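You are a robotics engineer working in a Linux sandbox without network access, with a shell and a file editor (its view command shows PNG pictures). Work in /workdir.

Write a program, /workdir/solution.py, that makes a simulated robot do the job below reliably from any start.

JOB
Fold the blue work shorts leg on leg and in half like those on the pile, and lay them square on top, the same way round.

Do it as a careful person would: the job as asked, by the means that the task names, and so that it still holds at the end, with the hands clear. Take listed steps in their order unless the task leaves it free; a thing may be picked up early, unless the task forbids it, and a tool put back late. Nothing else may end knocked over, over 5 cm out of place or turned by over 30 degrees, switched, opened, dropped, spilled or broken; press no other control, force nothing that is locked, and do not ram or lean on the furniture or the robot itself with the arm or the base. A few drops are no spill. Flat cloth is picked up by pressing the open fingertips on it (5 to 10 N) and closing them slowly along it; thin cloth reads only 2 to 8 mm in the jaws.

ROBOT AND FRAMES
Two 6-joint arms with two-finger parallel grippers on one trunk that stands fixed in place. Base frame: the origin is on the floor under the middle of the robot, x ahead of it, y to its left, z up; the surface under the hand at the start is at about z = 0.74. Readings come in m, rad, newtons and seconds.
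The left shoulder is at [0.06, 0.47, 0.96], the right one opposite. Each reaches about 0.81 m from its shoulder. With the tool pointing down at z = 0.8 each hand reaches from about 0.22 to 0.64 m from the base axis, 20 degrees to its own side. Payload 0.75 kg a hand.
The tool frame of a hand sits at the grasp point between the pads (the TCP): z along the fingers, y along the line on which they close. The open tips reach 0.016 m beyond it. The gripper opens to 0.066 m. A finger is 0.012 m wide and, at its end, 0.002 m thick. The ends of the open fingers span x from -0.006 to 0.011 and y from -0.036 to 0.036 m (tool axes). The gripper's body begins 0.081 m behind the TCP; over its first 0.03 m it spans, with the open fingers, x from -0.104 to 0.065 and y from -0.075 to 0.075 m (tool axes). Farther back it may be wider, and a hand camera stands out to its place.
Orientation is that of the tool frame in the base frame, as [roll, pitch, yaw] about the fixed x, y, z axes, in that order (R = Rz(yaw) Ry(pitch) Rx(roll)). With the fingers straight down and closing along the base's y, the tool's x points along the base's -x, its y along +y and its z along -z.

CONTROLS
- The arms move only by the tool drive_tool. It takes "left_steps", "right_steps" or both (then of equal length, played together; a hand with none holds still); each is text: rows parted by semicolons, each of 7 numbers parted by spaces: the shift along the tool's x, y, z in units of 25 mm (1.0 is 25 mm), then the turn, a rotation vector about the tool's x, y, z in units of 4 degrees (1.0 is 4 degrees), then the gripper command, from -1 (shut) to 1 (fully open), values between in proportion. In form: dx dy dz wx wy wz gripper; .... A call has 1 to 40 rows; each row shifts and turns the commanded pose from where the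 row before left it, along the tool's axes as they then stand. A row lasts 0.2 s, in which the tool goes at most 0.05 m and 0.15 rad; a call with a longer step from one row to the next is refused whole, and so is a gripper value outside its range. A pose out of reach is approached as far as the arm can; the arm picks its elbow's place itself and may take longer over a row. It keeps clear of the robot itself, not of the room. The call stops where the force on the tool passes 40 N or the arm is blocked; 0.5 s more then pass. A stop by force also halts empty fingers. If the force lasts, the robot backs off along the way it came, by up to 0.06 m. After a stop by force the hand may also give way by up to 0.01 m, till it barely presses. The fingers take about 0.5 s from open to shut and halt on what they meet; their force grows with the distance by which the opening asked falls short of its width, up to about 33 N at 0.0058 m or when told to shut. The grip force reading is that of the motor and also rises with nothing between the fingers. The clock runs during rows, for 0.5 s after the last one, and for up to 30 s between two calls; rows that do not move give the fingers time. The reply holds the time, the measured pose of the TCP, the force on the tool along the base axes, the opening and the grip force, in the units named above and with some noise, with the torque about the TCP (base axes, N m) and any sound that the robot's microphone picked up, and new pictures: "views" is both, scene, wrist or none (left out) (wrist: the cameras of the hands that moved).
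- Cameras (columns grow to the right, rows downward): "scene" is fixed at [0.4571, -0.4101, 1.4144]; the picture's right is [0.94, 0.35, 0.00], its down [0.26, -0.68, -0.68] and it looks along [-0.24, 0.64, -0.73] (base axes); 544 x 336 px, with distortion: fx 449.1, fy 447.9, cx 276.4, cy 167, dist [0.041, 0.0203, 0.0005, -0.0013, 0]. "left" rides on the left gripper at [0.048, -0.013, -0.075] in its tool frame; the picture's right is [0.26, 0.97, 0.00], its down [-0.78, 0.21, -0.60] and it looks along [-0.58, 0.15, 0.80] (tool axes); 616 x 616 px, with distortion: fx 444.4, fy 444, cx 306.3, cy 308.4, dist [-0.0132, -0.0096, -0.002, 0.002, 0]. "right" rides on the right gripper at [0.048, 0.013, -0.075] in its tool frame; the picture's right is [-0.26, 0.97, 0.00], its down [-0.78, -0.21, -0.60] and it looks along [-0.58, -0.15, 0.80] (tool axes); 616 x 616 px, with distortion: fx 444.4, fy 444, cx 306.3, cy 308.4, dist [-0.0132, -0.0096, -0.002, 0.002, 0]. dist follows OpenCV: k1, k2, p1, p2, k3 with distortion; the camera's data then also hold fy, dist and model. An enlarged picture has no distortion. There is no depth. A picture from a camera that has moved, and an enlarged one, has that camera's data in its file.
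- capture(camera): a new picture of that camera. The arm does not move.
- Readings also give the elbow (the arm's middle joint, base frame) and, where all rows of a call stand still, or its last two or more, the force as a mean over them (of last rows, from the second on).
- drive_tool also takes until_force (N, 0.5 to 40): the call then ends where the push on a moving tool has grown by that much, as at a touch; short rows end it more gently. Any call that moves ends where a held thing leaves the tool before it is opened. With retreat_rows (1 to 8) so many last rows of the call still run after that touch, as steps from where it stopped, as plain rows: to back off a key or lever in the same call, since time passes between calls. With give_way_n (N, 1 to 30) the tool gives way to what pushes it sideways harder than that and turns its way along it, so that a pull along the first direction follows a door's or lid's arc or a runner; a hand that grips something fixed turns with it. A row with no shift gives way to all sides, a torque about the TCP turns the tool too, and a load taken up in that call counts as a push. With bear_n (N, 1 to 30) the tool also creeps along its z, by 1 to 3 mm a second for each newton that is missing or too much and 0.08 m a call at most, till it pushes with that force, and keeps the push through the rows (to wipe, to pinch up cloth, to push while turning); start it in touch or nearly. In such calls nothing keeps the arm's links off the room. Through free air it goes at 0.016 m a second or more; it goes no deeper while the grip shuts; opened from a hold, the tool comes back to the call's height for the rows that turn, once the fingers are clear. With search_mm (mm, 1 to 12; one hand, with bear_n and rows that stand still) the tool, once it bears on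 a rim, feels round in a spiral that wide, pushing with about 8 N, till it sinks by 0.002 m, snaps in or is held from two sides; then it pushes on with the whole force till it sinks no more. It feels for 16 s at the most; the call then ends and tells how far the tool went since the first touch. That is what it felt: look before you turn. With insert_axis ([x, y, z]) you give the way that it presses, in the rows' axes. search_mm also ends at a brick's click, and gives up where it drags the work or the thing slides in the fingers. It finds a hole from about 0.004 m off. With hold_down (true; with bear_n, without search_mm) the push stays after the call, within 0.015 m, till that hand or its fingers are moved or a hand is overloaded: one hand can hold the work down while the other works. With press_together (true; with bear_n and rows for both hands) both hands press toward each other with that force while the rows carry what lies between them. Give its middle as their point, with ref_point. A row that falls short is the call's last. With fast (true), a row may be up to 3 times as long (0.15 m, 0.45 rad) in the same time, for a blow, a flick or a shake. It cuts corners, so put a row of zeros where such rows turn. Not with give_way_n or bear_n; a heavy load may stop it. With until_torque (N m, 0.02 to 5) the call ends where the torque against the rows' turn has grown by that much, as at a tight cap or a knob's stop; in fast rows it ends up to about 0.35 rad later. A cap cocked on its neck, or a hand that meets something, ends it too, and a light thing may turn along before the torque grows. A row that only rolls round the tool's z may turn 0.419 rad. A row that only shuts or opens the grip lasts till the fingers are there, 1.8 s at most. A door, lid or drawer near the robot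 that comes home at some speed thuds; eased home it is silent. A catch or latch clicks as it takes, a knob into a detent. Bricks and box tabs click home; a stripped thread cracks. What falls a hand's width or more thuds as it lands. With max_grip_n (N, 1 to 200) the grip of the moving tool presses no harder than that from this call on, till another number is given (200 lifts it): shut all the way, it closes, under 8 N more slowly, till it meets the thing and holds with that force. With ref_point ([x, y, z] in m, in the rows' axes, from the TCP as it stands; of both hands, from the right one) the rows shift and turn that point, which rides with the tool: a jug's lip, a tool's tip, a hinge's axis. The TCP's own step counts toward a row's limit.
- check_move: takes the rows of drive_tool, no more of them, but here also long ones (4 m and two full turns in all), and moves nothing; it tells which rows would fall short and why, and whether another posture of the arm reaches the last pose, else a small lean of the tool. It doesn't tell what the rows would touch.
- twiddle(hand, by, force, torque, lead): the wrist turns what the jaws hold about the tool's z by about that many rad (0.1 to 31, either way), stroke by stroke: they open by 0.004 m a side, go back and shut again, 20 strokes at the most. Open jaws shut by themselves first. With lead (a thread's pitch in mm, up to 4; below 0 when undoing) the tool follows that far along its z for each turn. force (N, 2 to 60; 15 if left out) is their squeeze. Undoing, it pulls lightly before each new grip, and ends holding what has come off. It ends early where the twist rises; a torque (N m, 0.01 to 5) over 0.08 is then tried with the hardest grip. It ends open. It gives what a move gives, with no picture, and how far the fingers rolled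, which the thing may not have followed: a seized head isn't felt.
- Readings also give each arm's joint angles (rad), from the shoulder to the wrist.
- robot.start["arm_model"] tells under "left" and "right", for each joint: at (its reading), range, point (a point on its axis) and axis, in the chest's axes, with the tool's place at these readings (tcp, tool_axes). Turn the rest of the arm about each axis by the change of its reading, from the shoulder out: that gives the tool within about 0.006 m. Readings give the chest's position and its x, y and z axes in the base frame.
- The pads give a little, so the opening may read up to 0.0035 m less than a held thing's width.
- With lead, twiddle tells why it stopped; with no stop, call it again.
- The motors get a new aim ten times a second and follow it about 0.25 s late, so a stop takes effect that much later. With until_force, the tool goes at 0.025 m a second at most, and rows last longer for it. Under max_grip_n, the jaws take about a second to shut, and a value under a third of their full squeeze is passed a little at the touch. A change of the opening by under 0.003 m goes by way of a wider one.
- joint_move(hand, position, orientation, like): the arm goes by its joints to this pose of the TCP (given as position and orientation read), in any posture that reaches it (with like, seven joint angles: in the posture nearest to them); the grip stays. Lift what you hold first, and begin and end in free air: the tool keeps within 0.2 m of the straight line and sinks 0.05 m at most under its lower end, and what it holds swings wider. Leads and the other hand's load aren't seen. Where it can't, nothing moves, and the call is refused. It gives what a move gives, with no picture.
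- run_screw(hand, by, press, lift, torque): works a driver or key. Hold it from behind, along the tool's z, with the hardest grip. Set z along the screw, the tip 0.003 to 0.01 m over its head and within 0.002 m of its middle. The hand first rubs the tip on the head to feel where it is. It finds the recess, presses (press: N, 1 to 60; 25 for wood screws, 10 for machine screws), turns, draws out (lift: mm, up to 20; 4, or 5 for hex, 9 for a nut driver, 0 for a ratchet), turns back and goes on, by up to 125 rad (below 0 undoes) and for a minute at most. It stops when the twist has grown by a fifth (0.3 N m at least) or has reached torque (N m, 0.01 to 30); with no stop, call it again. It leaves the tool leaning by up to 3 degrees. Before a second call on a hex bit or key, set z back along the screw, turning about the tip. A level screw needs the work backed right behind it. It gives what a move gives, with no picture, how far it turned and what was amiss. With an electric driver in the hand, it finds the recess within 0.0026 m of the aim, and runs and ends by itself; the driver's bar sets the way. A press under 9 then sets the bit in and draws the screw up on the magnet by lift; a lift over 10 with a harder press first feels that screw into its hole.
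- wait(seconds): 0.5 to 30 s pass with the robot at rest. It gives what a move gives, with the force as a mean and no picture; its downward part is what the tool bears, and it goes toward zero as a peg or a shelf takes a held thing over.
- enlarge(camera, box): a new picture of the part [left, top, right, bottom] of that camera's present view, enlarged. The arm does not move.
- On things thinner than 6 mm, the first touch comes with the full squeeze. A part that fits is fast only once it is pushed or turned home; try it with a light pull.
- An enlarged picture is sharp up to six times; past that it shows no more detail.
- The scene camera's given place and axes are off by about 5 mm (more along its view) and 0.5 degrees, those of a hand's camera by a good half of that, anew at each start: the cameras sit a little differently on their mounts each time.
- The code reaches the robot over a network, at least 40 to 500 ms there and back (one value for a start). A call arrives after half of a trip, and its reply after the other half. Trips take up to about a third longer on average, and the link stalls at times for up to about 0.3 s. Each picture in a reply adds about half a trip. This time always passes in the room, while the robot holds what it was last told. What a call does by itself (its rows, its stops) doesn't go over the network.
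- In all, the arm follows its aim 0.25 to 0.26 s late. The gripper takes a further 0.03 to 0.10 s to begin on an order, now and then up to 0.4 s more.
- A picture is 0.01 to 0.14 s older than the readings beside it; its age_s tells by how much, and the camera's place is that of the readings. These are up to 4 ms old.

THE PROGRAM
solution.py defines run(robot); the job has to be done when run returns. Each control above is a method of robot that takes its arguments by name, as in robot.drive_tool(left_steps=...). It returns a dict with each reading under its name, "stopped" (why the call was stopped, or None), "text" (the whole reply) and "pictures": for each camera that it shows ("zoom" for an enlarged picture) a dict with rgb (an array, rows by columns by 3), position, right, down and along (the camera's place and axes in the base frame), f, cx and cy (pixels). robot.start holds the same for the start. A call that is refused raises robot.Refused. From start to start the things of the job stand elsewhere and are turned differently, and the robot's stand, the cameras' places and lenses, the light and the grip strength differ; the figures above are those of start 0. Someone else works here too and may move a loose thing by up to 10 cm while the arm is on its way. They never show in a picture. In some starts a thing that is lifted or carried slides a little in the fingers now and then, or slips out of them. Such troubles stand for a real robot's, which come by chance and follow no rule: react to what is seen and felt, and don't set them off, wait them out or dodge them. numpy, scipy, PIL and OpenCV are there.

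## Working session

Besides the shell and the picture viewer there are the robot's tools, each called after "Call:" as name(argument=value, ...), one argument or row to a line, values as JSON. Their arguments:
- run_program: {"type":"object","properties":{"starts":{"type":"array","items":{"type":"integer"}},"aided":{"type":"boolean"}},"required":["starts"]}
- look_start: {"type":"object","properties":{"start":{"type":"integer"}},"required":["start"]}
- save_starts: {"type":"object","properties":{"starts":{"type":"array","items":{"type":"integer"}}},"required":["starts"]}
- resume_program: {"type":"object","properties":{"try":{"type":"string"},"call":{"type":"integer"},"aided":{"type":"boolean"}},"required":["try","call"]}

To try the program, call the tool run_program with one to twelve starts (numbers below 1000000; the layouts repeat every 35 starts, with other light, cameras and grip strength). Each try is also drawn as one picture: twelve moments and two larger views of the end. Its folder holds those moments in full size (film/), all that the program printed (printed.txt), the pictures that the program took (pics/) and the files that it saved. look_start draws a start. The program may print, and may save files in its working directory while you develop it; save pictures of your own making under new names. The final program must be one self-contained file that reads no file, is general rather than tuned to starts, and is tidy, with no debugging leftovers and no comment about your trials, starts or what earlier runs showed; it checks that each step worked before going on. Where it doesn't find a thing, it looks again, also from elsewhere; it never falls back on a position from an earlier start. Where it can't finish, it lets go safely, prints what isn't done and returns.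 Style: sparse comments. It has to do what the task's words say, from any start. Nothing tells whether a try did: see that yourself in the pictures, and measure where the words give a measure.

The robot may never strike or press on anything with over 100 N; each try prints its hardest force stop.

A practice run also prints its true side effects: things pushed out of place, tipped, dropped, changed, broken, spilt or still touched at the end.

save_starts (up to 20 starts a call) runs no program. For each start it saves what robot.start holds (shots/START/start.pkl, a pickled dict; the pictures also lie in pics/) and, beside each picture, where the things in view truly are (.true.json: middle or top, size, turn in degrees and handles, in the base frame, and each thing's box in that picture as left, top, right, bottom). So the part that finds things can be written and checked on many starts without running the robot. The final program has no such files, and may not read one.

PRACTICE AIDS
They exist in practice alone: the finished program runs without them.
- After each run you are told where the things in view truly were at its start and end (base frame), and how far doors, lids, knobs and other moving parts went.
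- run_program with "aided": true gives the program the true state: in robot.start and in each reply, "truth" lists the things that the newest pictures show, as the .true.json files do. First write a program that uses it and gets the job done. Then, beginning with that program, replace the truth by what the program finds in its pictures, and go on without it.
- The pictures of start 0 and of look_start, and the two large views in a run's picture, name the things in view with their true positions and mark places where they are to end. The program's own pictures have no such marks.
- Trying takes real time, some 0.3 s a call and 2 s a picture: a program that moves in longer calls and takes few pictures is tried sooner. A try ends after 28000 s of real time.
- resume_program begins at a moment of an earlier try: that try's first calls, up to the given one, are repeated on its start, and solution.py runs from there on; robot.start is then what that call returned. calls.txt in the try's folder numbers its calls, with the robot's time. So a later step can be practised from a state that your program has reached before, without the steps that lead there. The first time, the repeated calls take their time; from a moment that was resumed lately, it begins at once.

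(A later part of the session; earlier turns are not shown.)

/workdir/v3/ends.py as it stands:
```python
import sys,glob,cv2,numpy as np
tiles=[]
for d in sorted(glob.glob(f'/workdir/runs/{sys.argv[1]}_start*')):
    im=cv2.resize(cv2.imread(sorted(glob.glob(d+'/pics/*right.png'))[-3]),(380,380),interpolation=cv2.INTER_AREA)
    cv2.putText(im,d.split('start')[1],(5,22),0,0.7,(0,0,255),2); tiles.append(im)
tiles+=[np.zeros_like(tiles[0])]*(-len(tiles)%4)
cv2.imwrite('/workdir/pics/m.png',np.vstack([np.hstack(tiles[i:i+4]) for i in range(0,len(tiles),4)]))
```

```bash
cd /workdir && sed -n 480,971p solution.py
```

```text
                         {h: [g.width(share) for share, _ in stages[h]] for h, g in grips.items()})

    def pinch(self, grips, lift):
        """From a hover: presses the fingertips on the cloth, closes them and lifts a little."""
        # Counting from where the hands came to rest takes up the arms' lag.
        for h in grips:
            p, R = self.sent[h]
            self.sent[h] = (np.r_[read_pose(self.last, h)[0][:2], p[2]], R)
        force = {h: g.force for h, g in grips.items()}
        loads = (0, 0, 0.5, 1, 1)
        for _ in range(6):
            begun = {h: g.share_closed(self.width(h)) for h, g in grips.items()}
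            if self.press(grips, {h: [(begun[h], load * force[h]) for load in loads] for h in grips}):
                if not any(begun.values()):
                    for h, g in grips.items():
                        force[h] += np.clip(0.7 * (g.force - self.last[h + '_force'][2]), -4, 5)
                count = int(np.ceil(max(map(self.width, grips)) / 0.008))
                shares = {h: np.r_[np.linspace(begun[h], 1, count + 1), 1, 1] for h in grips}
                if self.press(grips, {h: [(share, force[h]) for share in shares[h]] for h in grips}):
                    break
            if self.overloaded():
                force = {h: 0.75 * f for h, f in force.items()}
            else:
                loads = (1, 1)
        self.opening.update(dict.fromkeys(grips, 0.0))
        heights = np.arange(0.005, lift + 0.01, 0.015)
        self.play({h: [self.bearing_on(g, 1, 0.3 * force[h])] + [self.command(h, g.pose(z, 1)) for z in heights]
                   for h, g in grips.items()})
        return all(map(self.holds, grips))

    def release(self, hands, opening=0.03, rise=0.07, back=(0, 0, 0)):
        self.play({h: [self.sent[h]] * 2 for h in hands}, {h: [opening] * 2 for h in hands})
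        goals = {h: self.goal(h) for h in hands}
        self.go({h: [(tip + back, R), (tip + back + UP * rise, R)] for h, (tip, R) in goals.items()}, 0.03)

    def let_go(self):
        """Lowers what is still held, opens the hands and lifts them clear."""
        def level(hand, low, high):
            tip, R = self.goal(hand)
            return [self.lean(hand, np.r_[tip[:2], np.clip(tip[2], low, high)], R)]

        held = [h for h in HANDS if self.holds(h)]
        if held:
            self.go({h: level(h, None, PILE_TOP + 0.03) for h in held}, 0.02)
        self.release(HANDS, 0.05, 0.03)
        self.go({h: level(h, TABLE + 0.2, None) for h in HANDS})


class Grip:
    """A pinch at the point uv of the cloth; the finger on the side of normal covers the share sweep of the opening."""

    def __init__(self, rig, hand, frame, uv, normal, opening, force, sweep=1.0, level=TABLE, tilt=0.0):
        self.hand, self.opening, self.force, self.sweep = hand, opening, force, sweep
        self.uv = np.asarray(uv, float)
        self.tip = np.r_[place(frame, uv), level]
        near = heading(hand, self.tip)
        leans = sorted(np.arange(-0.6, 0.87, 0.03), key=lambda t: abs(t - tilt))
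        best = (-np.inf,)
        for skew, lean in product((0, -0.15, 0.15, -0.3, 0.3), leans):
            outward = frame[2] + bearing(normal) + skew
            self.outward = np.r_[unit(outward), 0.0]
            self.R = tool(near + wrap(2 * (outward + np.pi / 2 - near)) / 2, lean)
            room = min(rig.room(hand, *end) for end in (pressed(hand, *self.pose(0), force + 5), self.pose(0.05, 1)))
            if room > best[0]:
                best = (room, self.outward, self.R)
            if room > 0.06:
                break
        self.room, self.outward, self.R = best

    def width(self, share):
        return (1 - share) * self.opening

    def share_closed(self, width):
        return np.clip(1 - width / self.opening, 0, 1) if width < self.opening - 0.004 else 0.0

    def pose(self, height, share=0.0):
        lowest = self.R[:, 0] * (0.0025 - 0.0085 * np.clip(4 * self.R[2, 0], -1, 1))
        return self.tip + self.outward * (self.sweep - 0.5) * self.width(share) - lowest + UP * height, self.R


# Finding the shorts and the pile

def outlook(rig, x, y, z, yaw, tilt, middle=0.0):
    """Both hands look at the table from mirrored poses."""
    ways = {h: [rig.lean(h, (x, middle + s * y, z), tool(s * yaw, tilt))] for h, s in zip(HANDS, (1, -1))}
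    rig.go(ways, openings=dict.fromkeys(HANDS, OPEN), rest=1, views='wrist')
    return rig.pictured


def look_down(rig, hand, spot, pile=False):
    """Looks at a spot past the hand's fingers, from as nearly above it as the arms allow."""
    out = heading(hand, spot)
    height, least = (0.47, 0.06) if hand == 'right' else (0.42, max(0.06, -0.08 - spot[1]))
    for back in np.arange(min(least, np.linalg.norm(spot - SHOULDER[hand][:2]) - 0.25), 1.0, 0.02):
        R = tool(out, np.arctan2(back, height) - 0.3)
        tip = np.r_[spot - back * unit(out), TABLE + height] + R @ [-0.048, 0, 0.091]
        if rig.room(hand, tip, R) > 0.07:
            break
    rig.go({hand: [(tip, R)]}, openings={hand: OPEN}, rest=1, views='wrist')
    return rig.views(pile=pile)


def survey(rig):
    """Finds the flat shorts, and from them the errors of the arms and cameras."""
    replies = [rig.pictured]
    for attempt in range(3):
        for x, y, z, yaw, tilt in ((0.36, 0.2, 1.08, -0.7, -0.25), (0.5, 0.15, 1.02, 0.0, -0.35),
                                   (0.33, 0.3, 1.05, -1.4, 0.0), (0.3, 0.16, 0.92, -0.5, 0.3)):
            replies.append(outlook(rig, x, y, z + 0.03 * attempt, yaw, tilt))
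        rig.learn_shades(replies)
        views = rig.views(*(replies[-4:] if attempt else replies))
        pose, errors = calibrate(views, search(plan_view(views, rig.errors), FLAT, np.arange(-0.6, 0.61, 0.1)))
        covered = agreement(plan_view(views, errors), FLAT, pose)[0]
        bare = max(agreement(plan_view([v], errors), FLAT, pose, 0.01)[1] for v in views if v.name in HANDS)
        if covered > 0.18 and bare < 0.0015:
            rig.errors = errors
            return pose
    raise GiveUp('the flat shorts were not found')


def locate(rig, outline, pose):
    """Looks for the shorts in this shape: their pose, and the area that is amiss with it."""
    for attempt in range(2):
        x, y = place(pose, (outline.min(0) + outline.max(0)) / 2)
        x, y, rise = np.clip(x, 0.34, 0.5), np.clip(y, -0.22, 0.15), 0.05 * attempt
        views = rig.views(outlook(rig, x - 0.11, 0.195, 1.07 + rise, -0.8, -0.22, y + 0.015),
                          outlook(rig, x + 0.015, 0.145, 1.03 + rise, 0.0, -0.35, y + 0.04))
        plan = plan_view(views, rig.errors, TABLE + 0.003)
        pose, _ = refine(views, rig.errors, outline, search(plan, outline, pose[2] + np.arange(-0.3, 0.31, 0.1)))
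        covered, bare, beyond = agreement(plan, outline, pose)
        if covered + bare > 0.7 * cv2.contourArea(outline.astype('f4')):
            return pose, bare + beyond
    raise GiveUp('the shorts were lost from sight')


def find_strip(rig, near):
    strip, amiss = locate(rig, STRIP, near)
    if amiss > 0.008:
        raise GiveUp('the legs do not lie on each other')
    return strip


def find_pile(rig):
    views, spot = [], SHOULDER['right'][:2] + [0.35, -0.05]
    for step in ((-0.05, 0), (-0.05, 0), (0, -0.12), (0, 0.1), (0.1, 0)):
        views = views[-2:] + look_down(rig, 'right', spot + step, pile=True)
        plan = plan_view(views, rig.errors, PILE_EDGE)
        pile, length = refine(views, rig.errors, PILE, search(plan, PILE, np.arange(-0.8, 0.81, 0.1)), PILE_EDGE)
        covered, bare, _ = agreement(plan, PILE, pile)
        if bare < 0.002 and covered > 0.03:
            if length > 0.7:
                return pile
            spot = pile[:2]
    raise GiveUp('the pile was not found')


def pile_moved(rig, pile):
    plan = plan_view(look_down(rig, 'left', pile[:2], pile=True), rig.errors, PILE_EDGE)
    rig.go({'left': [rig.lean('left', (0.35, 0.2, 1.05), tool(-0.7))]})
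    return agreement(plan, PILE, pile, 0.025)[1] > 0.0012


def approach(rig, grips, outline, pose, height):
    """Brings the open hands over their grips, unless the cloth proves to have moved."""
    rig.hover(grips, (0.12,), rest=1, views='wrist')
    if agreement(plan_view(rig.views(), rig.errors, TABLE + 0.005), outline, pose, 0.03)[1] > 0.002:
        return False
    rig.hover(grips, (height,))
    return True


# Leg on leg

def side_point(u, side, bite):
    """A point this far inside a side seam of the flat shorts, and the way out from it."""
    behind, width, ahead = np.interp((u - 0.02, u, u + 0.02), HALF[9:0:-1, 0], HALF[9:0:-1, 1])
    normal = unit(np.arctan2(0.04 * side, behind - ahead))
    return np.array([u, side * width]) - bite * normal, normal


def shift(rig, pose, extra):
    """Draws the flat shorts to where the right hand reaches the left hem. The left hand keeps its hold."""
    end = np.array([0.525, min(-0.133, pose[1] - 0.01), 0.03])
    way = within([0, 0, pose[2]], end[:2] - pose[:2])
    u = np.clip(0.1 * way[0] / max(-way[1], 0.01), -0.15, 0.13)
    grips = {'right': Grip(rig, 'right', pose, *side_point(u, -1, 0.04), 0.054, 10),
             'left': Grip(rig, 'left', pose, *side_point(0.12, 1, 0.025 + extra), 0.04 + 2 * extra, 10)}
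    if not (approach(rig, grips, FLAT, pose, 0.025) and rig.pinch(grips, 0.02)):
        raise Slipped('the side seams were missed')

    def at(share, z):
        frame, heights = pose + (end - pose) * share, {'right': z, 'left': 0.02}
        return {h: rig.lean(h, np.r_[place(frame, g.uv), TABLE + heights[h]], g.R) for h, g in grips.items()}

    rig.go(in_turn(at(0.1, 0.08), at(1, 0.08), at(1, 0.05)), 0.025, holding=HANDS)
    rig.release(['right'])
    return end, grips['left']


def find_left_leg(rig, pose):
    for x, z in ((0.31, 1.0), (0.33, 1.08)):
        rig.go({'right': [rig.lean('right', (x, -0.06, z), tool(1.4, -0.1))]},
               openings={'right': OPEN}, rest=1, views='wrist')
        seen, length = refine(rig.views(), rig.errors, FLAT, pose, keep=lambda uv: (uv[:, 1] > 0) & (uv[:, 0] < 0))
        if length > 0.25:
            return seen
    raise GiveUp('the left hem was not found')


def take_hem(rig, pose):
    """Pinches the outer corner of the left hem with the right hand."""
    for attempt in range(3):
        pose = find_left_leg(rig, pose)
        corner = (-0.215 + 0.006 * attempt, 0.306 - 0.007 * attempt)
        grip = Grip(rig, 'right', pose, corner, unit(np.pi + 0.12), 0.04 + 0.008 * attempt, 9)
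        rig.hover({'right': grip}, (0.1, 0.025))
        if rig.pinch({'right': grip}, 0.02):
            return pose, grip
        rig.release(['right'], 0.04)
    raise GiveUp('the left hem could not be picked up')


def hang(a, extra=0.0):
    """Where the end of a length s of cloth is, across and up, when it hangs in a catenary."""
    return lambda s: (a * np.arcsinh((s + extra) / a) - extra, np.hypot(a, s + extra) - a)


def arc(share):
    """The same, this far along the way from upright to folded over."""
    rise = np.interp(share, (0, 0.12, 0.2, 0.45, 0.72, 0.88, 1), (0.96, 0.84, 0.78, 0.58, 0.36, 0.19, 0.02))
    return lambda s: (-share * s, rise * s)


def taut(left, right, span, angle):
    """Both hands' places, moved so that they are this far apart and within reach."""
    for _ in range(8):
        gap = (span / np.linalg.norm(left - right) - 1) * (left - right) * [0.5, 0.5, 0]
        left, right = left + gap, right - gap
        right[0] = max(right[0], 0.205)
        dx, _, dz = right - SHOULDER['right']
        right[1] = min(right[1], SHOULDER['right'][1] + np.sqrt(0.76 ** 2 - dx ** 2 - dz ** 2))
        while np.linalg.norm((left - SHOULDER['left'])[:2]) > 0.738:
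            left[:2] += 0.002 * unit(angle + np.pi / 2)
    return left, right


def fold(rig, pose, hip):
    """Raises the left half, draws the shorts back within reach, and lays that half on the other."""
    pose, hem = take_hem(rig, pose)
    span = np.linalg.norm(hip.uv - hem.uv) + 0.006

    def at(frame, shape, tilt=None):
        tips = []
        for grip, stretch in ((hip, 1.02), (hem, 0.96)):
            v, z = shape(grip.uv[1])
            tips.append(np.r_[place(frame, (grip.uv[0], v if v > 0 else v * stretch)), TABLE + 0.012 + z])
        left, right = taut(*tips, span, frame[2])
        return {'left': rig.lean('left', left, turn(UP * (frame[2] - pose[2])) @ hip.R),
                'right': rig.lean('right', right, hem.R if tilt is None else tool(np.pi / 2 + frame[2], tilt))}

    back, raised = np.array([0.43, 0.19, 0.15]), hang(0.085, 0.15)
    rig.go(in_turn(at(pose, hang(0.6)), at(pose, hang(0.15)), at(0.6 * pose + 0.4 * back, raised), at(back, raised)),
           0.025, holding=HANDS)
    # The lower leg lags and swings while it is drawn back.
    frame = back + [-0.015, -0.02, 0.2]
    rig.go(in_turn(at(frame, hang(0.05, 0.05)), at(frame, arc(0)), at(frame, arc(0.12)), at(frame, arc(0.2))),
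           0.03, holding=HANDS)
    frame[2] += 0.05
    rig.go(in_turn(at(frame, arc(0.45), 0.1), at(frame, arc(0.72), -0.35)), 0.03, views='wrist')
    frame, _ = refine(rig.views(), rig.errors, RIGHT_HALF, frame, keep=lambda uv: uv[:, 1] < -0.06)
    rig.go(in_turn(at(frame, arc(0.88), 0.2), at(frame, arc(1), 0.5)), 0.025)
    rig.release(['right'], 0.05, back=np.r_[-0.022 * unit(frame[2]), 0])
    rig.release(['left'])
    return frame


def leg_on_leg(rig, pose):
    for attempt in range(4):
        with suppress(Slipped):
            return find_strip(rig, fold(rig, *shift(rig, pose, 0.003 * attempt)))
        rig.let_go()
        pose, amiss = locate(rig, FLAT, pose)
        if amiss > 0.01:
            raise GiveUp('the shorts slipped and no longer lie flat')
    raise GiveUp('the shorts could not be picked up')


# In half

def lay_site(pile, limit):
    """Where to lay the halved shorts: clear of the pile, in reach of both hands, and best for drawing them onto it."""
    outline, sites = place(pile, PILE), []
    for angle, x in product(np.arange(0.0, 0.75, 0.1), np.arange(0.28, 0.58, 0.03)):
        for y in np.arange(-0.2, 0.25, 0.02):
            site = np.array([x, y, angle])
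            laid = place(site, BUNDLE - (0.015, 0))
            reach = np.max([np.linalg.norm(place(site, [end, end + (0.24, 0)]) - SHOULDER[h][:2], axis=1)
                            for h, end in zip(HANDS, ENDS)], axis=0)
            if (reach < (0.71, 0.75)).all() and clearance(laid, outline) > 0.03:
                if laid[:, 0].max() < limit - 0.02:
                    sites.append((tow_path(site, ENDS[1], on_top(pile), limit)[0], *site))
                break
    if not sites:
        raise GiveUp('there is no room to halve the shorts beside the pile')
    return np.array(min(sites)[1:])


def lift_by_middle(rig, strip):
    """Pinches both ends of the crease, on the right through both legs, and lifts till the halves hang together."""
    def grips_for(hands, attempt):
        return {h: Grip(rig, h, strip, (crease, v + 0.008 * attempt * inward), (1, 0), OPEN, 15 + 2 * attempt,
                        sweep=0.5, tilt=0.3)
                for h, v, inward in zip(HANDS, ENDS[:, 1], (-1, 1)) if h in hands}

    for _ in range(3):
        for crease in CREASE - np.array([0, 0.012, 0.024]):
            grips = fresh = grips_for(HANDS, 0)
            if grips['right'].room > 0.03:
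                break
        if approach(rig, grips, STRIP, strip, 0.035):
            break
        strip = find_strip(rig, strip)
    else:
        raise GiveUp('the shorts do not lie where they were seen')
    for attempt in range(1, 5):
        held = rig.pinch(fresh, 0.065)
        one_leg = attempt < 3 and rig.width('right') < TWO_LAYERS
        if held and not one_leg:
            with suppress(Slipped):
                rig.go({h: [rig.lean(h, g.tip + UP * HANG, g.R)] for h, g in grips.items()}, 0.025, holding=HANDS)
                return strip, grips
        missed = [h for h in HANDS if not rig.holds(h) or (h == 'right' and one_leg)]
        rig.go({h: [g.pose(0.02, 1)] for h, g in grips.items()}, 0.02)
        rig.release(missed, OPEN, 0.06)
        fresh = grips_for(missed, attempt)
        grips = {**grips, **fresh}
        rig.hover(fresh, (0.08, 0.035))
    raise GiveUp('the shorts could not be picked up by the middle')


def misfit_of_halves(rig, site):
    views = look_down(rig, 'left', place(site, (0.12, -0.1)))
    pose, _ = refine(views, rig.errors, BUNDLE, site, TABLE + 0.02, lambda uv: uv[:, 1] > -0.15)
    _, bare, beyond = agreement(plan_view(views, rig.errors, TABLE + 0.012), BUNDLE, pose, 0.025)
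    return bare + beyond


def halve(rig, strip, site):
    """Lays the hanging shorts on the site, legs first. Returns the hold that the right hand keeps."""
    strip, grips = lift_by_middle(rig, strip)

    def at(u, z):
        return {h: rig.lean(h, np.r_[place(site, (u, g.uv[1])), TABLE + z], turn(UP * (site[2] - strip[2])) @ g.R)
                for h, g in grips.items()}

    def lay():
        rig.go(in_turn(at(0.253, HANG), at(0.253, 0.25)), 0.025, rest=2)
        rig.go(in_turn(*descent), 0.02)
        rig.release(['left'])
        return misfit_of_halves(rig, site)

    descent = [at(0.193, 0.185), at(0.118, 0.12), at(0.033, 0.05), at(ENDS[0, 0], 0.024)]
    amiss = lay()
    if amiss > UNTIDY and rig.holds('right'):
        # Hanging once more lets the halves fall straight.
        again = {'left': Grip(rig, 'left', site, ENDS[0], (-1, 0), 0.06, 12, tilt=0.3)}
        rig.hover(again, (0.1, 0.035))
        if rig.pinch(again, 0.02):
            rig.go(in_turn(*descent[::-1]), 0.025)
            amiss = lay()
        else:
            rig.release(['left'])
    if amiss > SPOILT:
        raise GiveUp('the halves do not lie on each other')
    return np.array([ENDS[1, 0], grips['right'].uv[1]]), turn(-UP * strip[2]) @ grips['right'].R


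# Onto the pile

def on_top(pile):
    return np.r_[place(pile, ON_PILE), pile[2]]


def tow_path(pose, uv, target, limit):
    """The path of the held point that trails the shorts most gently into the target: its cost, points and angles."""
    a, b = place(pose, uv), place(target, uv)
    t = np.linspace(0, 1, 25)[:, None]
    bends = np.array(list(product(np.linspace(-2, 2, 13), np.linspace(-2.5, 2.5, 31), np.linspace(0, 1.5, 4))))
    across = bends[:, :1, None] * t * (1 - t) ** 2 + bends[:, 1:2, None] * t * t * (1 - t)
    paths = a + (b - a) * (t + bends[:, 2:, None] * t * t * (1 - t)) + across * (b - a)[::-1] * [1, -1]
    angles, cost = [np.full(len(paths), pose[2])], 0
    for step, point in zip(np.diff(paths, axis=1).swapaxes(0, 1), paths.swapaxes(0, 1)[1:]):
        steer, length = bearing(step.T) - angles[-1] - bearing(uv - DRAG), np.linalg.norm(step, axis=1)
        angles.append(angles[-1] + length * np.sin(steer) / TRAIL)
        far = point[:, 0] + ((BUNDLE - uv) @ (unit(angles[-1]) * [[1], [-1]])).max(0)
        astray = np.maximum(far - limit, 0) + np.maximum(min(b[0], 0.26) - point[:, 0], 0)
        cost += length * (4 + (wrap(steer) / 0.25) ** 2 + 3000 * astray)
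    cost += ((angles[-1] - target[2]) / 0.06) ** 2
    best = cost.argmin()
    return cost[best], paths[best], np.array(angles)[:, best]


def find_bundle(rig, near):
    z = TABLE + 0.02
    for aside in (0, 0.08, 0.16):
        spots = place(near, CENTRE + [(-0.1, aside), (0, -0.08)])
        views = [view for spot in spots for view in look_down(rig, 'right', spot)]
        pose = search(plan_view(views, rig.errors, z), BUNDLE, near[2] + np.arange(-0.6, 0.61, 0.1))
        pose, length = refine(views, rig.errors, BUNDLE, pose, z)
        if length > 0.4:
            return pose
    raise GiveUp('the halved shorts were lost from sight')


def take_corner(rig, pose, pile):
    """Pinches the right end of the halved shorts' crease, with both fingers on one level if it can."""
    def pile_gaps(v, opening):
        return offset(place(pose, [(0.028, v), (0.028 - opening, v)]), place(pile, PILE))[0]

    for attempt in range(3):
        pose = find_bundle(rig, pose)
        v, opening = max(product((-0.24, -0.26, -0.215, -0.19), (0.06, 0.048)),
                         key=lambda c: min(max(pile_gaps(*c).min(), -pile_gaps(*c).max()), 0.02))
        level = PILE_TOP if pile_gaps(v, opening).min() < 0.005 else TABLE
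        grip = Grip(rig, 'right', pose, (0.028, v), (-1, 0), opening, 11 + 3 * attempt, level=level)
        rig.hover({'right': grip}, (0.1, 0.035))
        if rig.pinch({'right': grip}, 0.03) and (rig.width('right') > ONE_LAYER or attempt == 2):
            return pose, grip.uv - 0.008, turn(-UP * pose[2]) @ grip.R
        rig.release(['right'], 0.06)
    raise GiveUp('the halved shorts could not be picked up again')


def tow(rig, pose, uv, R, pile, limit):
    """Draws the halved shorts onto the pile by the right end of their crease."""
    def at(point, z, angle):
        inward = swing(np.interp(point[0], (0.24, 0.34), (0.35, 0)), np.pi)
        return rig.lean('right', np.r_[point, z], inward @ turn(UP * angle) @ R)

    target = on_top(pile)
    for _ in range(3):
        _, path, angles = tow_path(pose, uv, target, limit)
        with suppress(Slipped):
            way = [at(point, TABLE + 0.07, angle) for point, angle in zip(path[3::3], angles[3::3])]
            rig.go({'right': way}, 0.025, rest=1, holding=['right'])
            rig.go({'right': [at(path[-1], PILE_TOP + 0.02, target[2])]}, 0.02)
        i = np.linalg.norm(path - rig.at('right')[0][:2], axis=1).argmin()
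        rig.release(['right'])
        if np.linalg.norm(path[i] - path[-1]) < 0.03:
            return
        pose, uv, R = take_corner(rig, np.r_[path[i] - place([0, 0, angles[i]], uv), angles[i]], pile)
    raise GiveUp('the halved shorts kept slipping on the way')


def inspect(rig, pile):
    target, z = on_top(pile), PILE_TOP + 0.012
    spots = place(target, CENTRE + [(-0.1, 0), (0, 0.1), (0, -0.1)])
    views = [view for spot in spots for view in look_down(rig, 'right', spot)]
    pose, _ = refine(views, rig.errors, BUNDLE, target, z, lambda uv: uv[:, 1] > -0.22)
    covered, bare, beyond = agreement(plan_view(views, rig.errors, z), BUNDLE, pose, 0.02)
    off, turned = np.linalg.norm(place(pose, CENTRE) - place(target, CENTRE)), abs(np.degrees(pose[2] - target[2]))
    measure = f'{off * 100:.1f} cm off and turned by {turned:.0f} degrees'
    if covered < 0.05 or bare + beyond > 0.005:
        raise GiveUp('they do not lie neatly folded on it')
    if off > 0.03 or turned > 10:
        raise GiveUp(f'they lie {measure}')
    print(f'Done: the folded shorts lie on the pile, {measure}.')


def stack(rig, pose, hold, pile, limit):
    if pile_moved(rig, pile):
        rig.release(['right'])
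        pile = find_pile(rig)
        pose, *hold = take_corner(rig, pose, pile)
    tow(rig, pose, *hold, pile, limit)
    inspect(rig, pile)


def run(robot):
    rig = Rig(robot)
    to_do = ['folding the shorts leg on leg', 'folding them in half', 'laying them square on the pile']
    try:
        flat = survey(rig)
        strip = leg_on_leg(rig, flat)
        to_do.pop(0)
        pile, limit = find_pile(rig), flat[0] + ROOM_BEHIND
        site = lay_site(pile, limit)
        hold = halve(rig, strip, site)
        to_do.pop(0)
        stack(rig, site, hold, pile, limit)
    except (GiveUp, robot.Refused) as trouble:
        print(f'Not done: {", ".join(to_do)} ({trouble}).')
        rig.let_go()
```

View /workdir/runs/036_start2103/film.png

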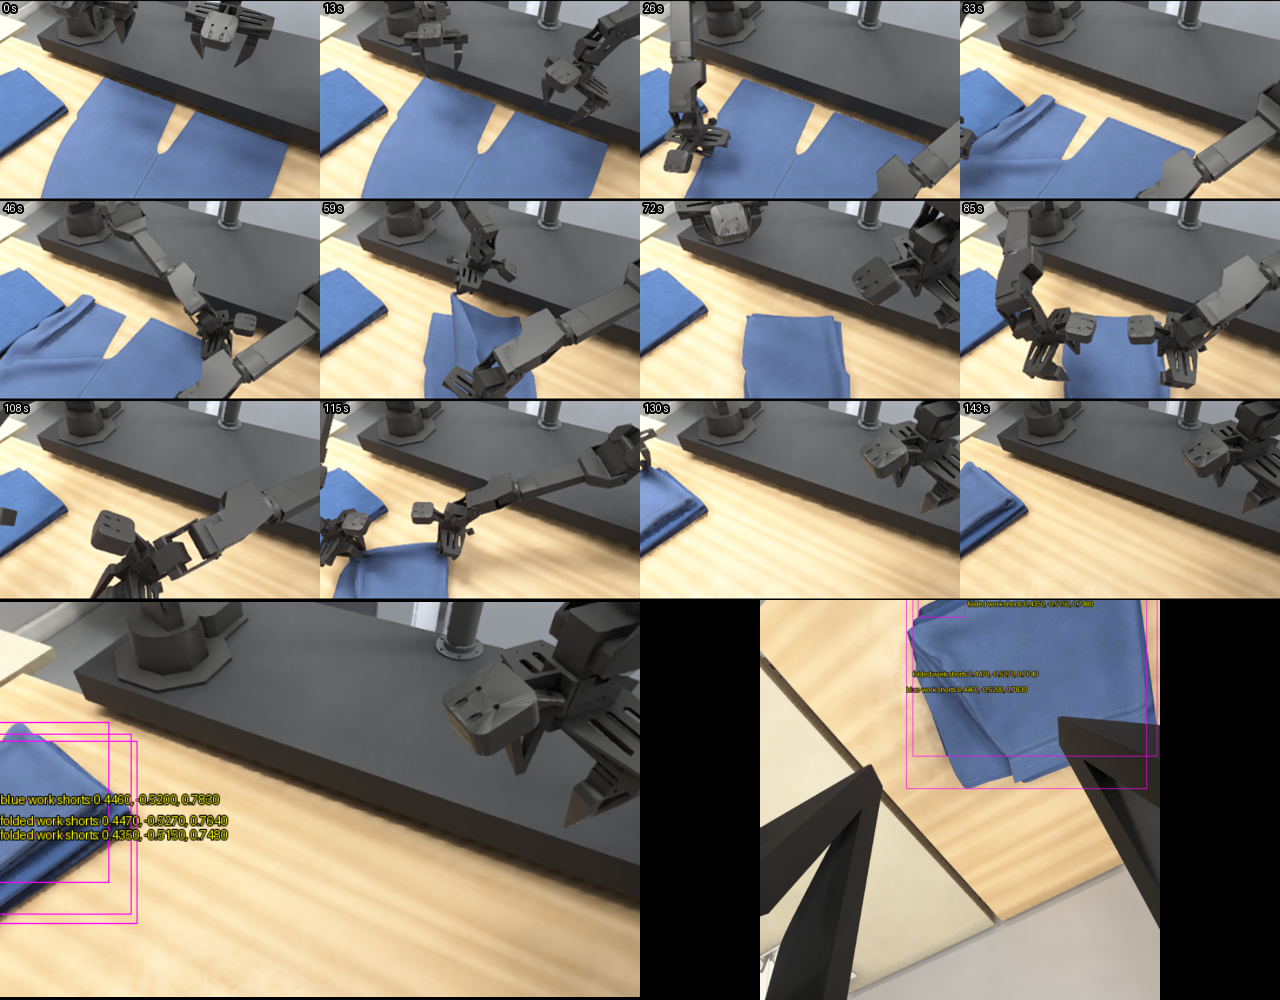

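Call:
run_program(
  starts=[2101,2104,2107,2110,2113,2116,2119,2122,2125,2128,2131,2134],
)

```text
start 2101: the program ran to its end; ended at 129 s after 52 calls; force stops 0; side effects: none; picture: runs/037_start2101/film.png
truly, at the start (base frame, m): blue work shorts middle [0.418, -0.01, 0.743]; folded work shorts middle [0.427, -0.535, 0.764], turned -100.0 degrees; folded work shorts middle [0.412, -0.525, 0.748], turned -103.0 degrees
truly, at the end (base frame, m): blue work shorts middle [0.426, -0.522, 0.783]; folded work shorts middle [0.427, -0.535, 0.764], turned -100.0 degrees; folded work shorts middle [0.412, -0.525, 0.748], turned -103.0 degrees
Done: the folded shorts lie on the pile, 1.2 cm off and turned by 1 degrees.

start 2104: the program ran to its end; ended at 127 s after 52 calls; force stops 0; side effects: none; picture: runs/037_start2104/film.png
truly, at the start (base frame, m): blue work shorts middle [0.418, -0.01, 0.743]
truly, at the end (base frame, m): blue work shorts middle [0.365, -0.525, 0.783]; folded work shorts middle [0.38, -0.532, 0.764], turned -73.0 degrees; folded work shorts middle [0.359, -0.528, 0.748], turned -75.0 degrees
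Done: the folded shorts lie on the pile, 1.7 cm off and turned by 6 degrees.

start 2107: the program ran to its end; ended at 137 s after 55 calls; force stops 0; side effects: none; picture: runs/037_start2107/film.png
truly, at the start (base frame, m): blue work shorts middle [0.468, 0.04, 0.743]; folded work shorts middle [0.431, -0.457, 0.764], turned -88.0 degrees; folded work shorts middle [0.411, -0.459, 0.748], turned -91.0 degrees
truly, at the end (base frame, m): blue work shorts middle [0.423, -0.447, 0.783]; folded work shorts middle [0.431, -0.457, 0.764], turned -88.0 degrees; folded work shorts middle [0.411, -0.459, 0.748], turned -91.0 degrees
Done: the folded shorts lie on the pile, 0.7 cm off and turned by 2 degrees.

start 2110: the program ran to its end; ended at 126 s after 48 calls; force stops 0; side effects: none; picture: runs/037_start2110/film.png
truly, at the start (base frame, m): blue work shorts middle [0.418, -0.01, 0.743]
truly, at the end (base frame, m): blue work shorts middle [0.412, -0.549, 0.782]; folded work shorts middle [0.419, -0.563, 0.764], turned -78.0 degrees; folded work shorts middle [0.402, -0.56, 0.748], turned -80.0 degrees
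Done: the folded shorts lie on the pile, 1.3 cm off and turned by 2 degrees.

start 2113: the program ran to its end; ended at 125 s after 48 calls; force stops 0; side effects: none; picture: runs/037_start2113/film.png
truly, at the start (base frame, m): blue work shorts middle [0.418, -0.01, 0.743]
truly, at the end (base frame, m): blue work shorts middle [0.395, -0.566, 0.782]; folded work shorts middle [0.397, -0.579, 0.764], turned -99.0 degrees; folded work shorts middle [0.38, -0.569, 0.748], turned -102.0 degrees
Done: the folded shorts lie on the pile, 0.7 cm off and turned by 2 degrees.

start 2116: the program ran to its end; ended at 119 s after 52 calls; force stops 0; side effects: none; picture: runs/037_start2116/film.png
truly, at the start (base frame, m): blue work shorts middle [0.418, -0.01, 0.743]
truly, at the end (base frame, m): blue work shorts middle [0.442, -0.553, 0.783]; folded work shorts middle [0.447, -0.563, 0.764], turned -105.0 degrees; folded work shorts middle [0.436, -0.55, 0.748], turned -107.0 degrees
Done: the folded shorts lie on the pile, 0.4 cm off and turned by 2 degrees.

start 2119: the program ran to its end; ended at 143 s after 61 calls; force stops 0; side effects: none; picture: runs/037_start2119/film.png
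truly, at the start (base frame, m): blue work shorts middle [0.434, 0.055, 0.743]; folded work shorts middle [0.426, -0.558, 0.764], turned -96.0 degrees; folded work shorts middle [0.407, -0.55, 0.748], turned -99.0 degrees
truly, at the end (base frame, m): blue work shorts middle [0.431, -0.546, 0.782]; folded work shorts middle [0.425, -0.558, 0.764], turned -96.0 degrees; folded work shorts middle [0.407, -0.55, 0.748], turned -99.0 degrees
Done: the folded shorts lie on the pile, 0.5 cm off and turned by 0 degrees.

start 2122: the program ran to its end; ended at 134 s after 48 calls; force stops 0; side effects: none; picture: runs/037_start2122/film.png
truly, at the start (base frame, m): blue work shorts middle [0.418, -0.01, 0.743]
truly, at the end (base frame, m): blue work shorts middle [0.411, -0.574, 0.783]; folded work shorts middle [0.412, -0.585, 0.764], turned -96.0 degrees; folded work shorts middle [0.394, -0.577, 0.748], turned -99.0 degrees
Done: the folded shorts lie on the pile, 1.1 cm off and turned by 0 degrees.

start 2125: the program ran to its end; ended at 125 s after 48 calls; force stops 0; side effects: none; picture: runs/037_start2125/film.png
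truly, at the start (base frame, m): blue work shorts middle [0.418, -0.01, 0.743]; folded work shorts middle [0.351, -0.566, 0.764], turned -93.0 degrees; folded work shorts middle [0.33, -0.564, 0.748], turned -95.0 degrees
truly, at the end (base frame, m): blue work shorts middle [0.337, -0.558, 0.783]; folded work shorts middle [0.351, -0.566, 0.764], turned -93.0 degrees; folded work shorts middle [0.33, -0.564, 0.748], turned -95.0 degrees
Done: the folded shorts lie on the pile, 1.1 cm off and turned by 3 degrees.

start 2128: the program ran to its end; ended at 125 s after 48 calls; force stops 0; side effects: none; picture: runs/037_start2128/film.png
truly, at the start (base frame, m): blue work shorts middle [0.418, -0.01, 0.743]
truly, at the end (base frame, m): blue work shorts middle [0.443, -0.553, 0.783]; folded work shorts middle [0.451, -0.57, 0.764], turned -90.0 degrees; folded work shorts middle [0.431, -0.572, 0.748], turned -93.0 degrees
Done: the folded shorts lie on the pile, 1.7 cm off and turned by 0 degrees.

start 2131: the program ran to its end; ended at 136 s after 50 calls; force stops 0; side effects: none; picture: runs/037_start2131/film.png
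truly, at the start (base frame, m): blue work shorts middle [0.468, 0.04, 0.743]; folded work shorts middle [0.493, -0.474, 0.764], turned -95.0 degrees; folded work shorts middle [0.473, -0.468, 0.748], turned -97.0 degrees
truly, at the end (base frame, m): blue work shorts middle [0.496, -0.463, 0.783]; folded work shorts middle [0.493, -0.474, 0.764], turned -95.0 degrees; folded work shorts middle [0.473, -0.468, 0.748], turned -97.0 degrees
Done: the folded shorts lie on the pile, 0.9 cm off and turned by 1 degrees.

start 2134: the program ran to its end; ended at 135 s after 50 calls; force stops 0; side effects: none; picture: runs/037_start2134/film.png
truly, at the start (base frame, m): blue work shorts middle [0.418, -0.06, 0.743]; folded work shorts middle [0.375, -0.577, 0.764], turned -96.0 degrees; folded work shorts middle [0.357, -0.57, 0.748], turned -99.0 degrees
truly, at the end (base frame, m): blue work shorts middle [0.377, -0.566, 0.783]; folded work shorts middle [0.375, -0.577, 0.764], turned -96.0 degrees; folded work shorts middle [0.357, -0.57, 0.748], turned -99.0 degrees
Done: the folded shorts lie on the pile, 0.9 cm off and turned by 0 degrees.
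```

```bash
cd /workdir && python3 v3/ends.py 037 && cp pics/m.png pics/ends037.png; cat v3/strips.py; cut -c1-150 runs/037_start2119/calls.txt
```

```text
exec(open('/workdir/v3/off.py').read())
from multiprocessing import Pool
def one(d):
    try:
        rs,rig,flat=setup(d)
        k=[i for i,r in enumerate(rs) if i>5 and set(r['pictures'])=={'left','right'} and set(rs[i-1]['pictures'])=={'right'}]
        i=[j for j in k if set(rs[j+1]['pictures'])=={'left','right'}==set(rs[j+2]['pictures'])][0]
        p,a=strip_of(rig,rs[i+1:i+3])
        im,f=ortho(rig,rs[i+1],'right',p,0.745,(-.28,.28,-.35,.03),0.002); cv2.polylines(im,[f(S.STRIP)],True,(0,0,255))
        im=cv2.convertScaleAbs(im,alpha=1.6,beta=-40); cv2.putText(im,d.replace('_start',':'),(3,14),0,0.5,(0,255,255),1)
        return im[:190,:280]
    except Exception as e: print(d,repr(e)); return np.zeros((190,280,3),'u1')
if __name__=='__main__':
    ds=[x.split('/')[-1] for a in sys.argv[1:] for x in sorted(glob.glob(f'/workdir/runs/{a}_start*'))]
    cv2.setNumThreads(1); t=Pool(2).map(one,ds); t+=[np.zeros_like(t[0])]*(-len(t)%6)
    cv2.imwrite('/workdir/pics/m.png',np.vstack([np.hstack(t[i:i+6]) for i in range(0,len(t),6)]))
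1 2.0 s drive_tool
2 4.2 s drive_tool
3 7.3 s drive_tool
4 9.9 s drive_tool
5 13.0 s drive_tool
6 14.5 s drive_tool
7 16.2 s drive_tool
8 18.8 s drive_tool
9 20.0 s drive_tool
10 20.8 s drive_tool
11 22.2 s drive_tool
12 23.4 s drive_tool
13 24.9 s drive_tool
14 26.9 s drive_tool
15 29.3 s drive_tool
16 31.5 s drive_tool
17 32.9 s drive_tool
18 34.5 s drive_tool
19 37.6 s drive_tool
20 38.8 s drive_tool
21 42.3 s drive_tool
22 43.5 s drive_tool
23 45.0 s drive_tool
24 47.8 s drive_tool
25 50.6 s drive_tool
26 52.3 s drive_tool
27 54.7 s drive_tool
28 55.9 s drive_tool
29 62.3 s drive_tool
30 64.7 s drive_tool
31 67.7 s drive_tool
32 70.0 s drive_tool
33 71.4 s drive_tool
34 72.9 s drive_tool
35 74.5 s drive_tool
36 75.9 s drive_tool
37 79.0 s drive_tool
38 81.4 s drive_tool
39 84.6 s drive_tool
40 89.0 s drive_tool
41 90.2 s drive_tool
42 91.8 s drive_tool
43 95.2 s drive_tool
44 96.2 s drive_tool
45 103.3 s drive_tool
46 105.2 s drive_tool
47 107.8 s drive_tool
48 111.8 s drive_tool
49 116.3 s drive_tool
50 117.9 s drive_tool
51 119.6 s drive_tool
52 121.8 s drive_tool
53 123.9 s drive_tool
54 126.2 s drive_tool
55 132.0 s drive_tool
56 132.9 s drive_tool
57 134.1 s drive_tool
58 135.6 s drive_tool
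59 139.0 s drive_tool
60 140.5 s drive_tool
61 142.5 s drive_tool
```

View /workdir/pics/ends037.png

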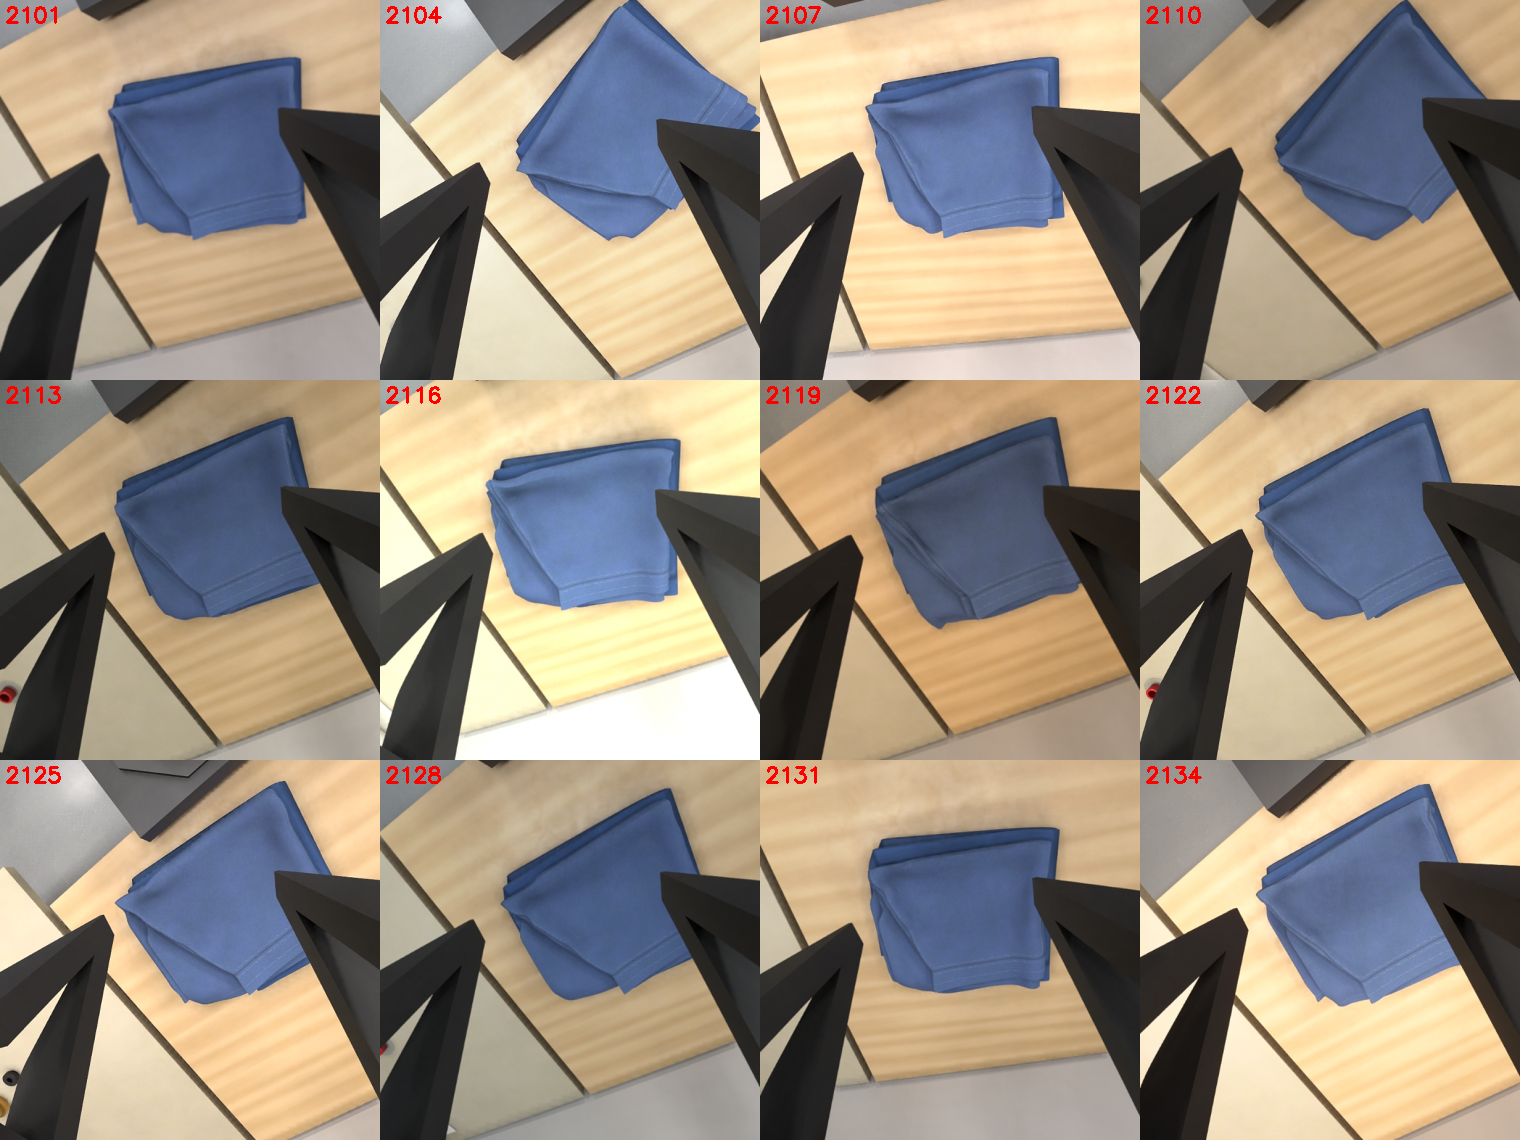

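```bash
cd /workdir && timeout 550 python3 v3/strips.py 037 && cp pics/m.png pics/strips037.png; cat v3/seq.py
```

```text
import glob,cv2,numpy as np,sys
fs=eval("sorted(glob.glob('/workdir/runs/%s/pics/*.png'))"%sys.argv[1]+sys.argv[2]); c=int(sys.argv[3]); w=1500//c
t=[]
for f in fs:
    im=cv2.resize(cv2.imread(f),(w,w),interpolation=cv2.INTER_AREA); cv2.putText(im,f.split('/')[-1],(5,20),0,0.6,(0,0,255),2); t.append(im)
t+=[np.zeros_like(t[0])]*(-len(t)%c)
cv2.imwrite('/workdir/pics/m.png',np.vstack([np.hstack(t[i:i+c]) for i in range(0,len(t),c)]))
```

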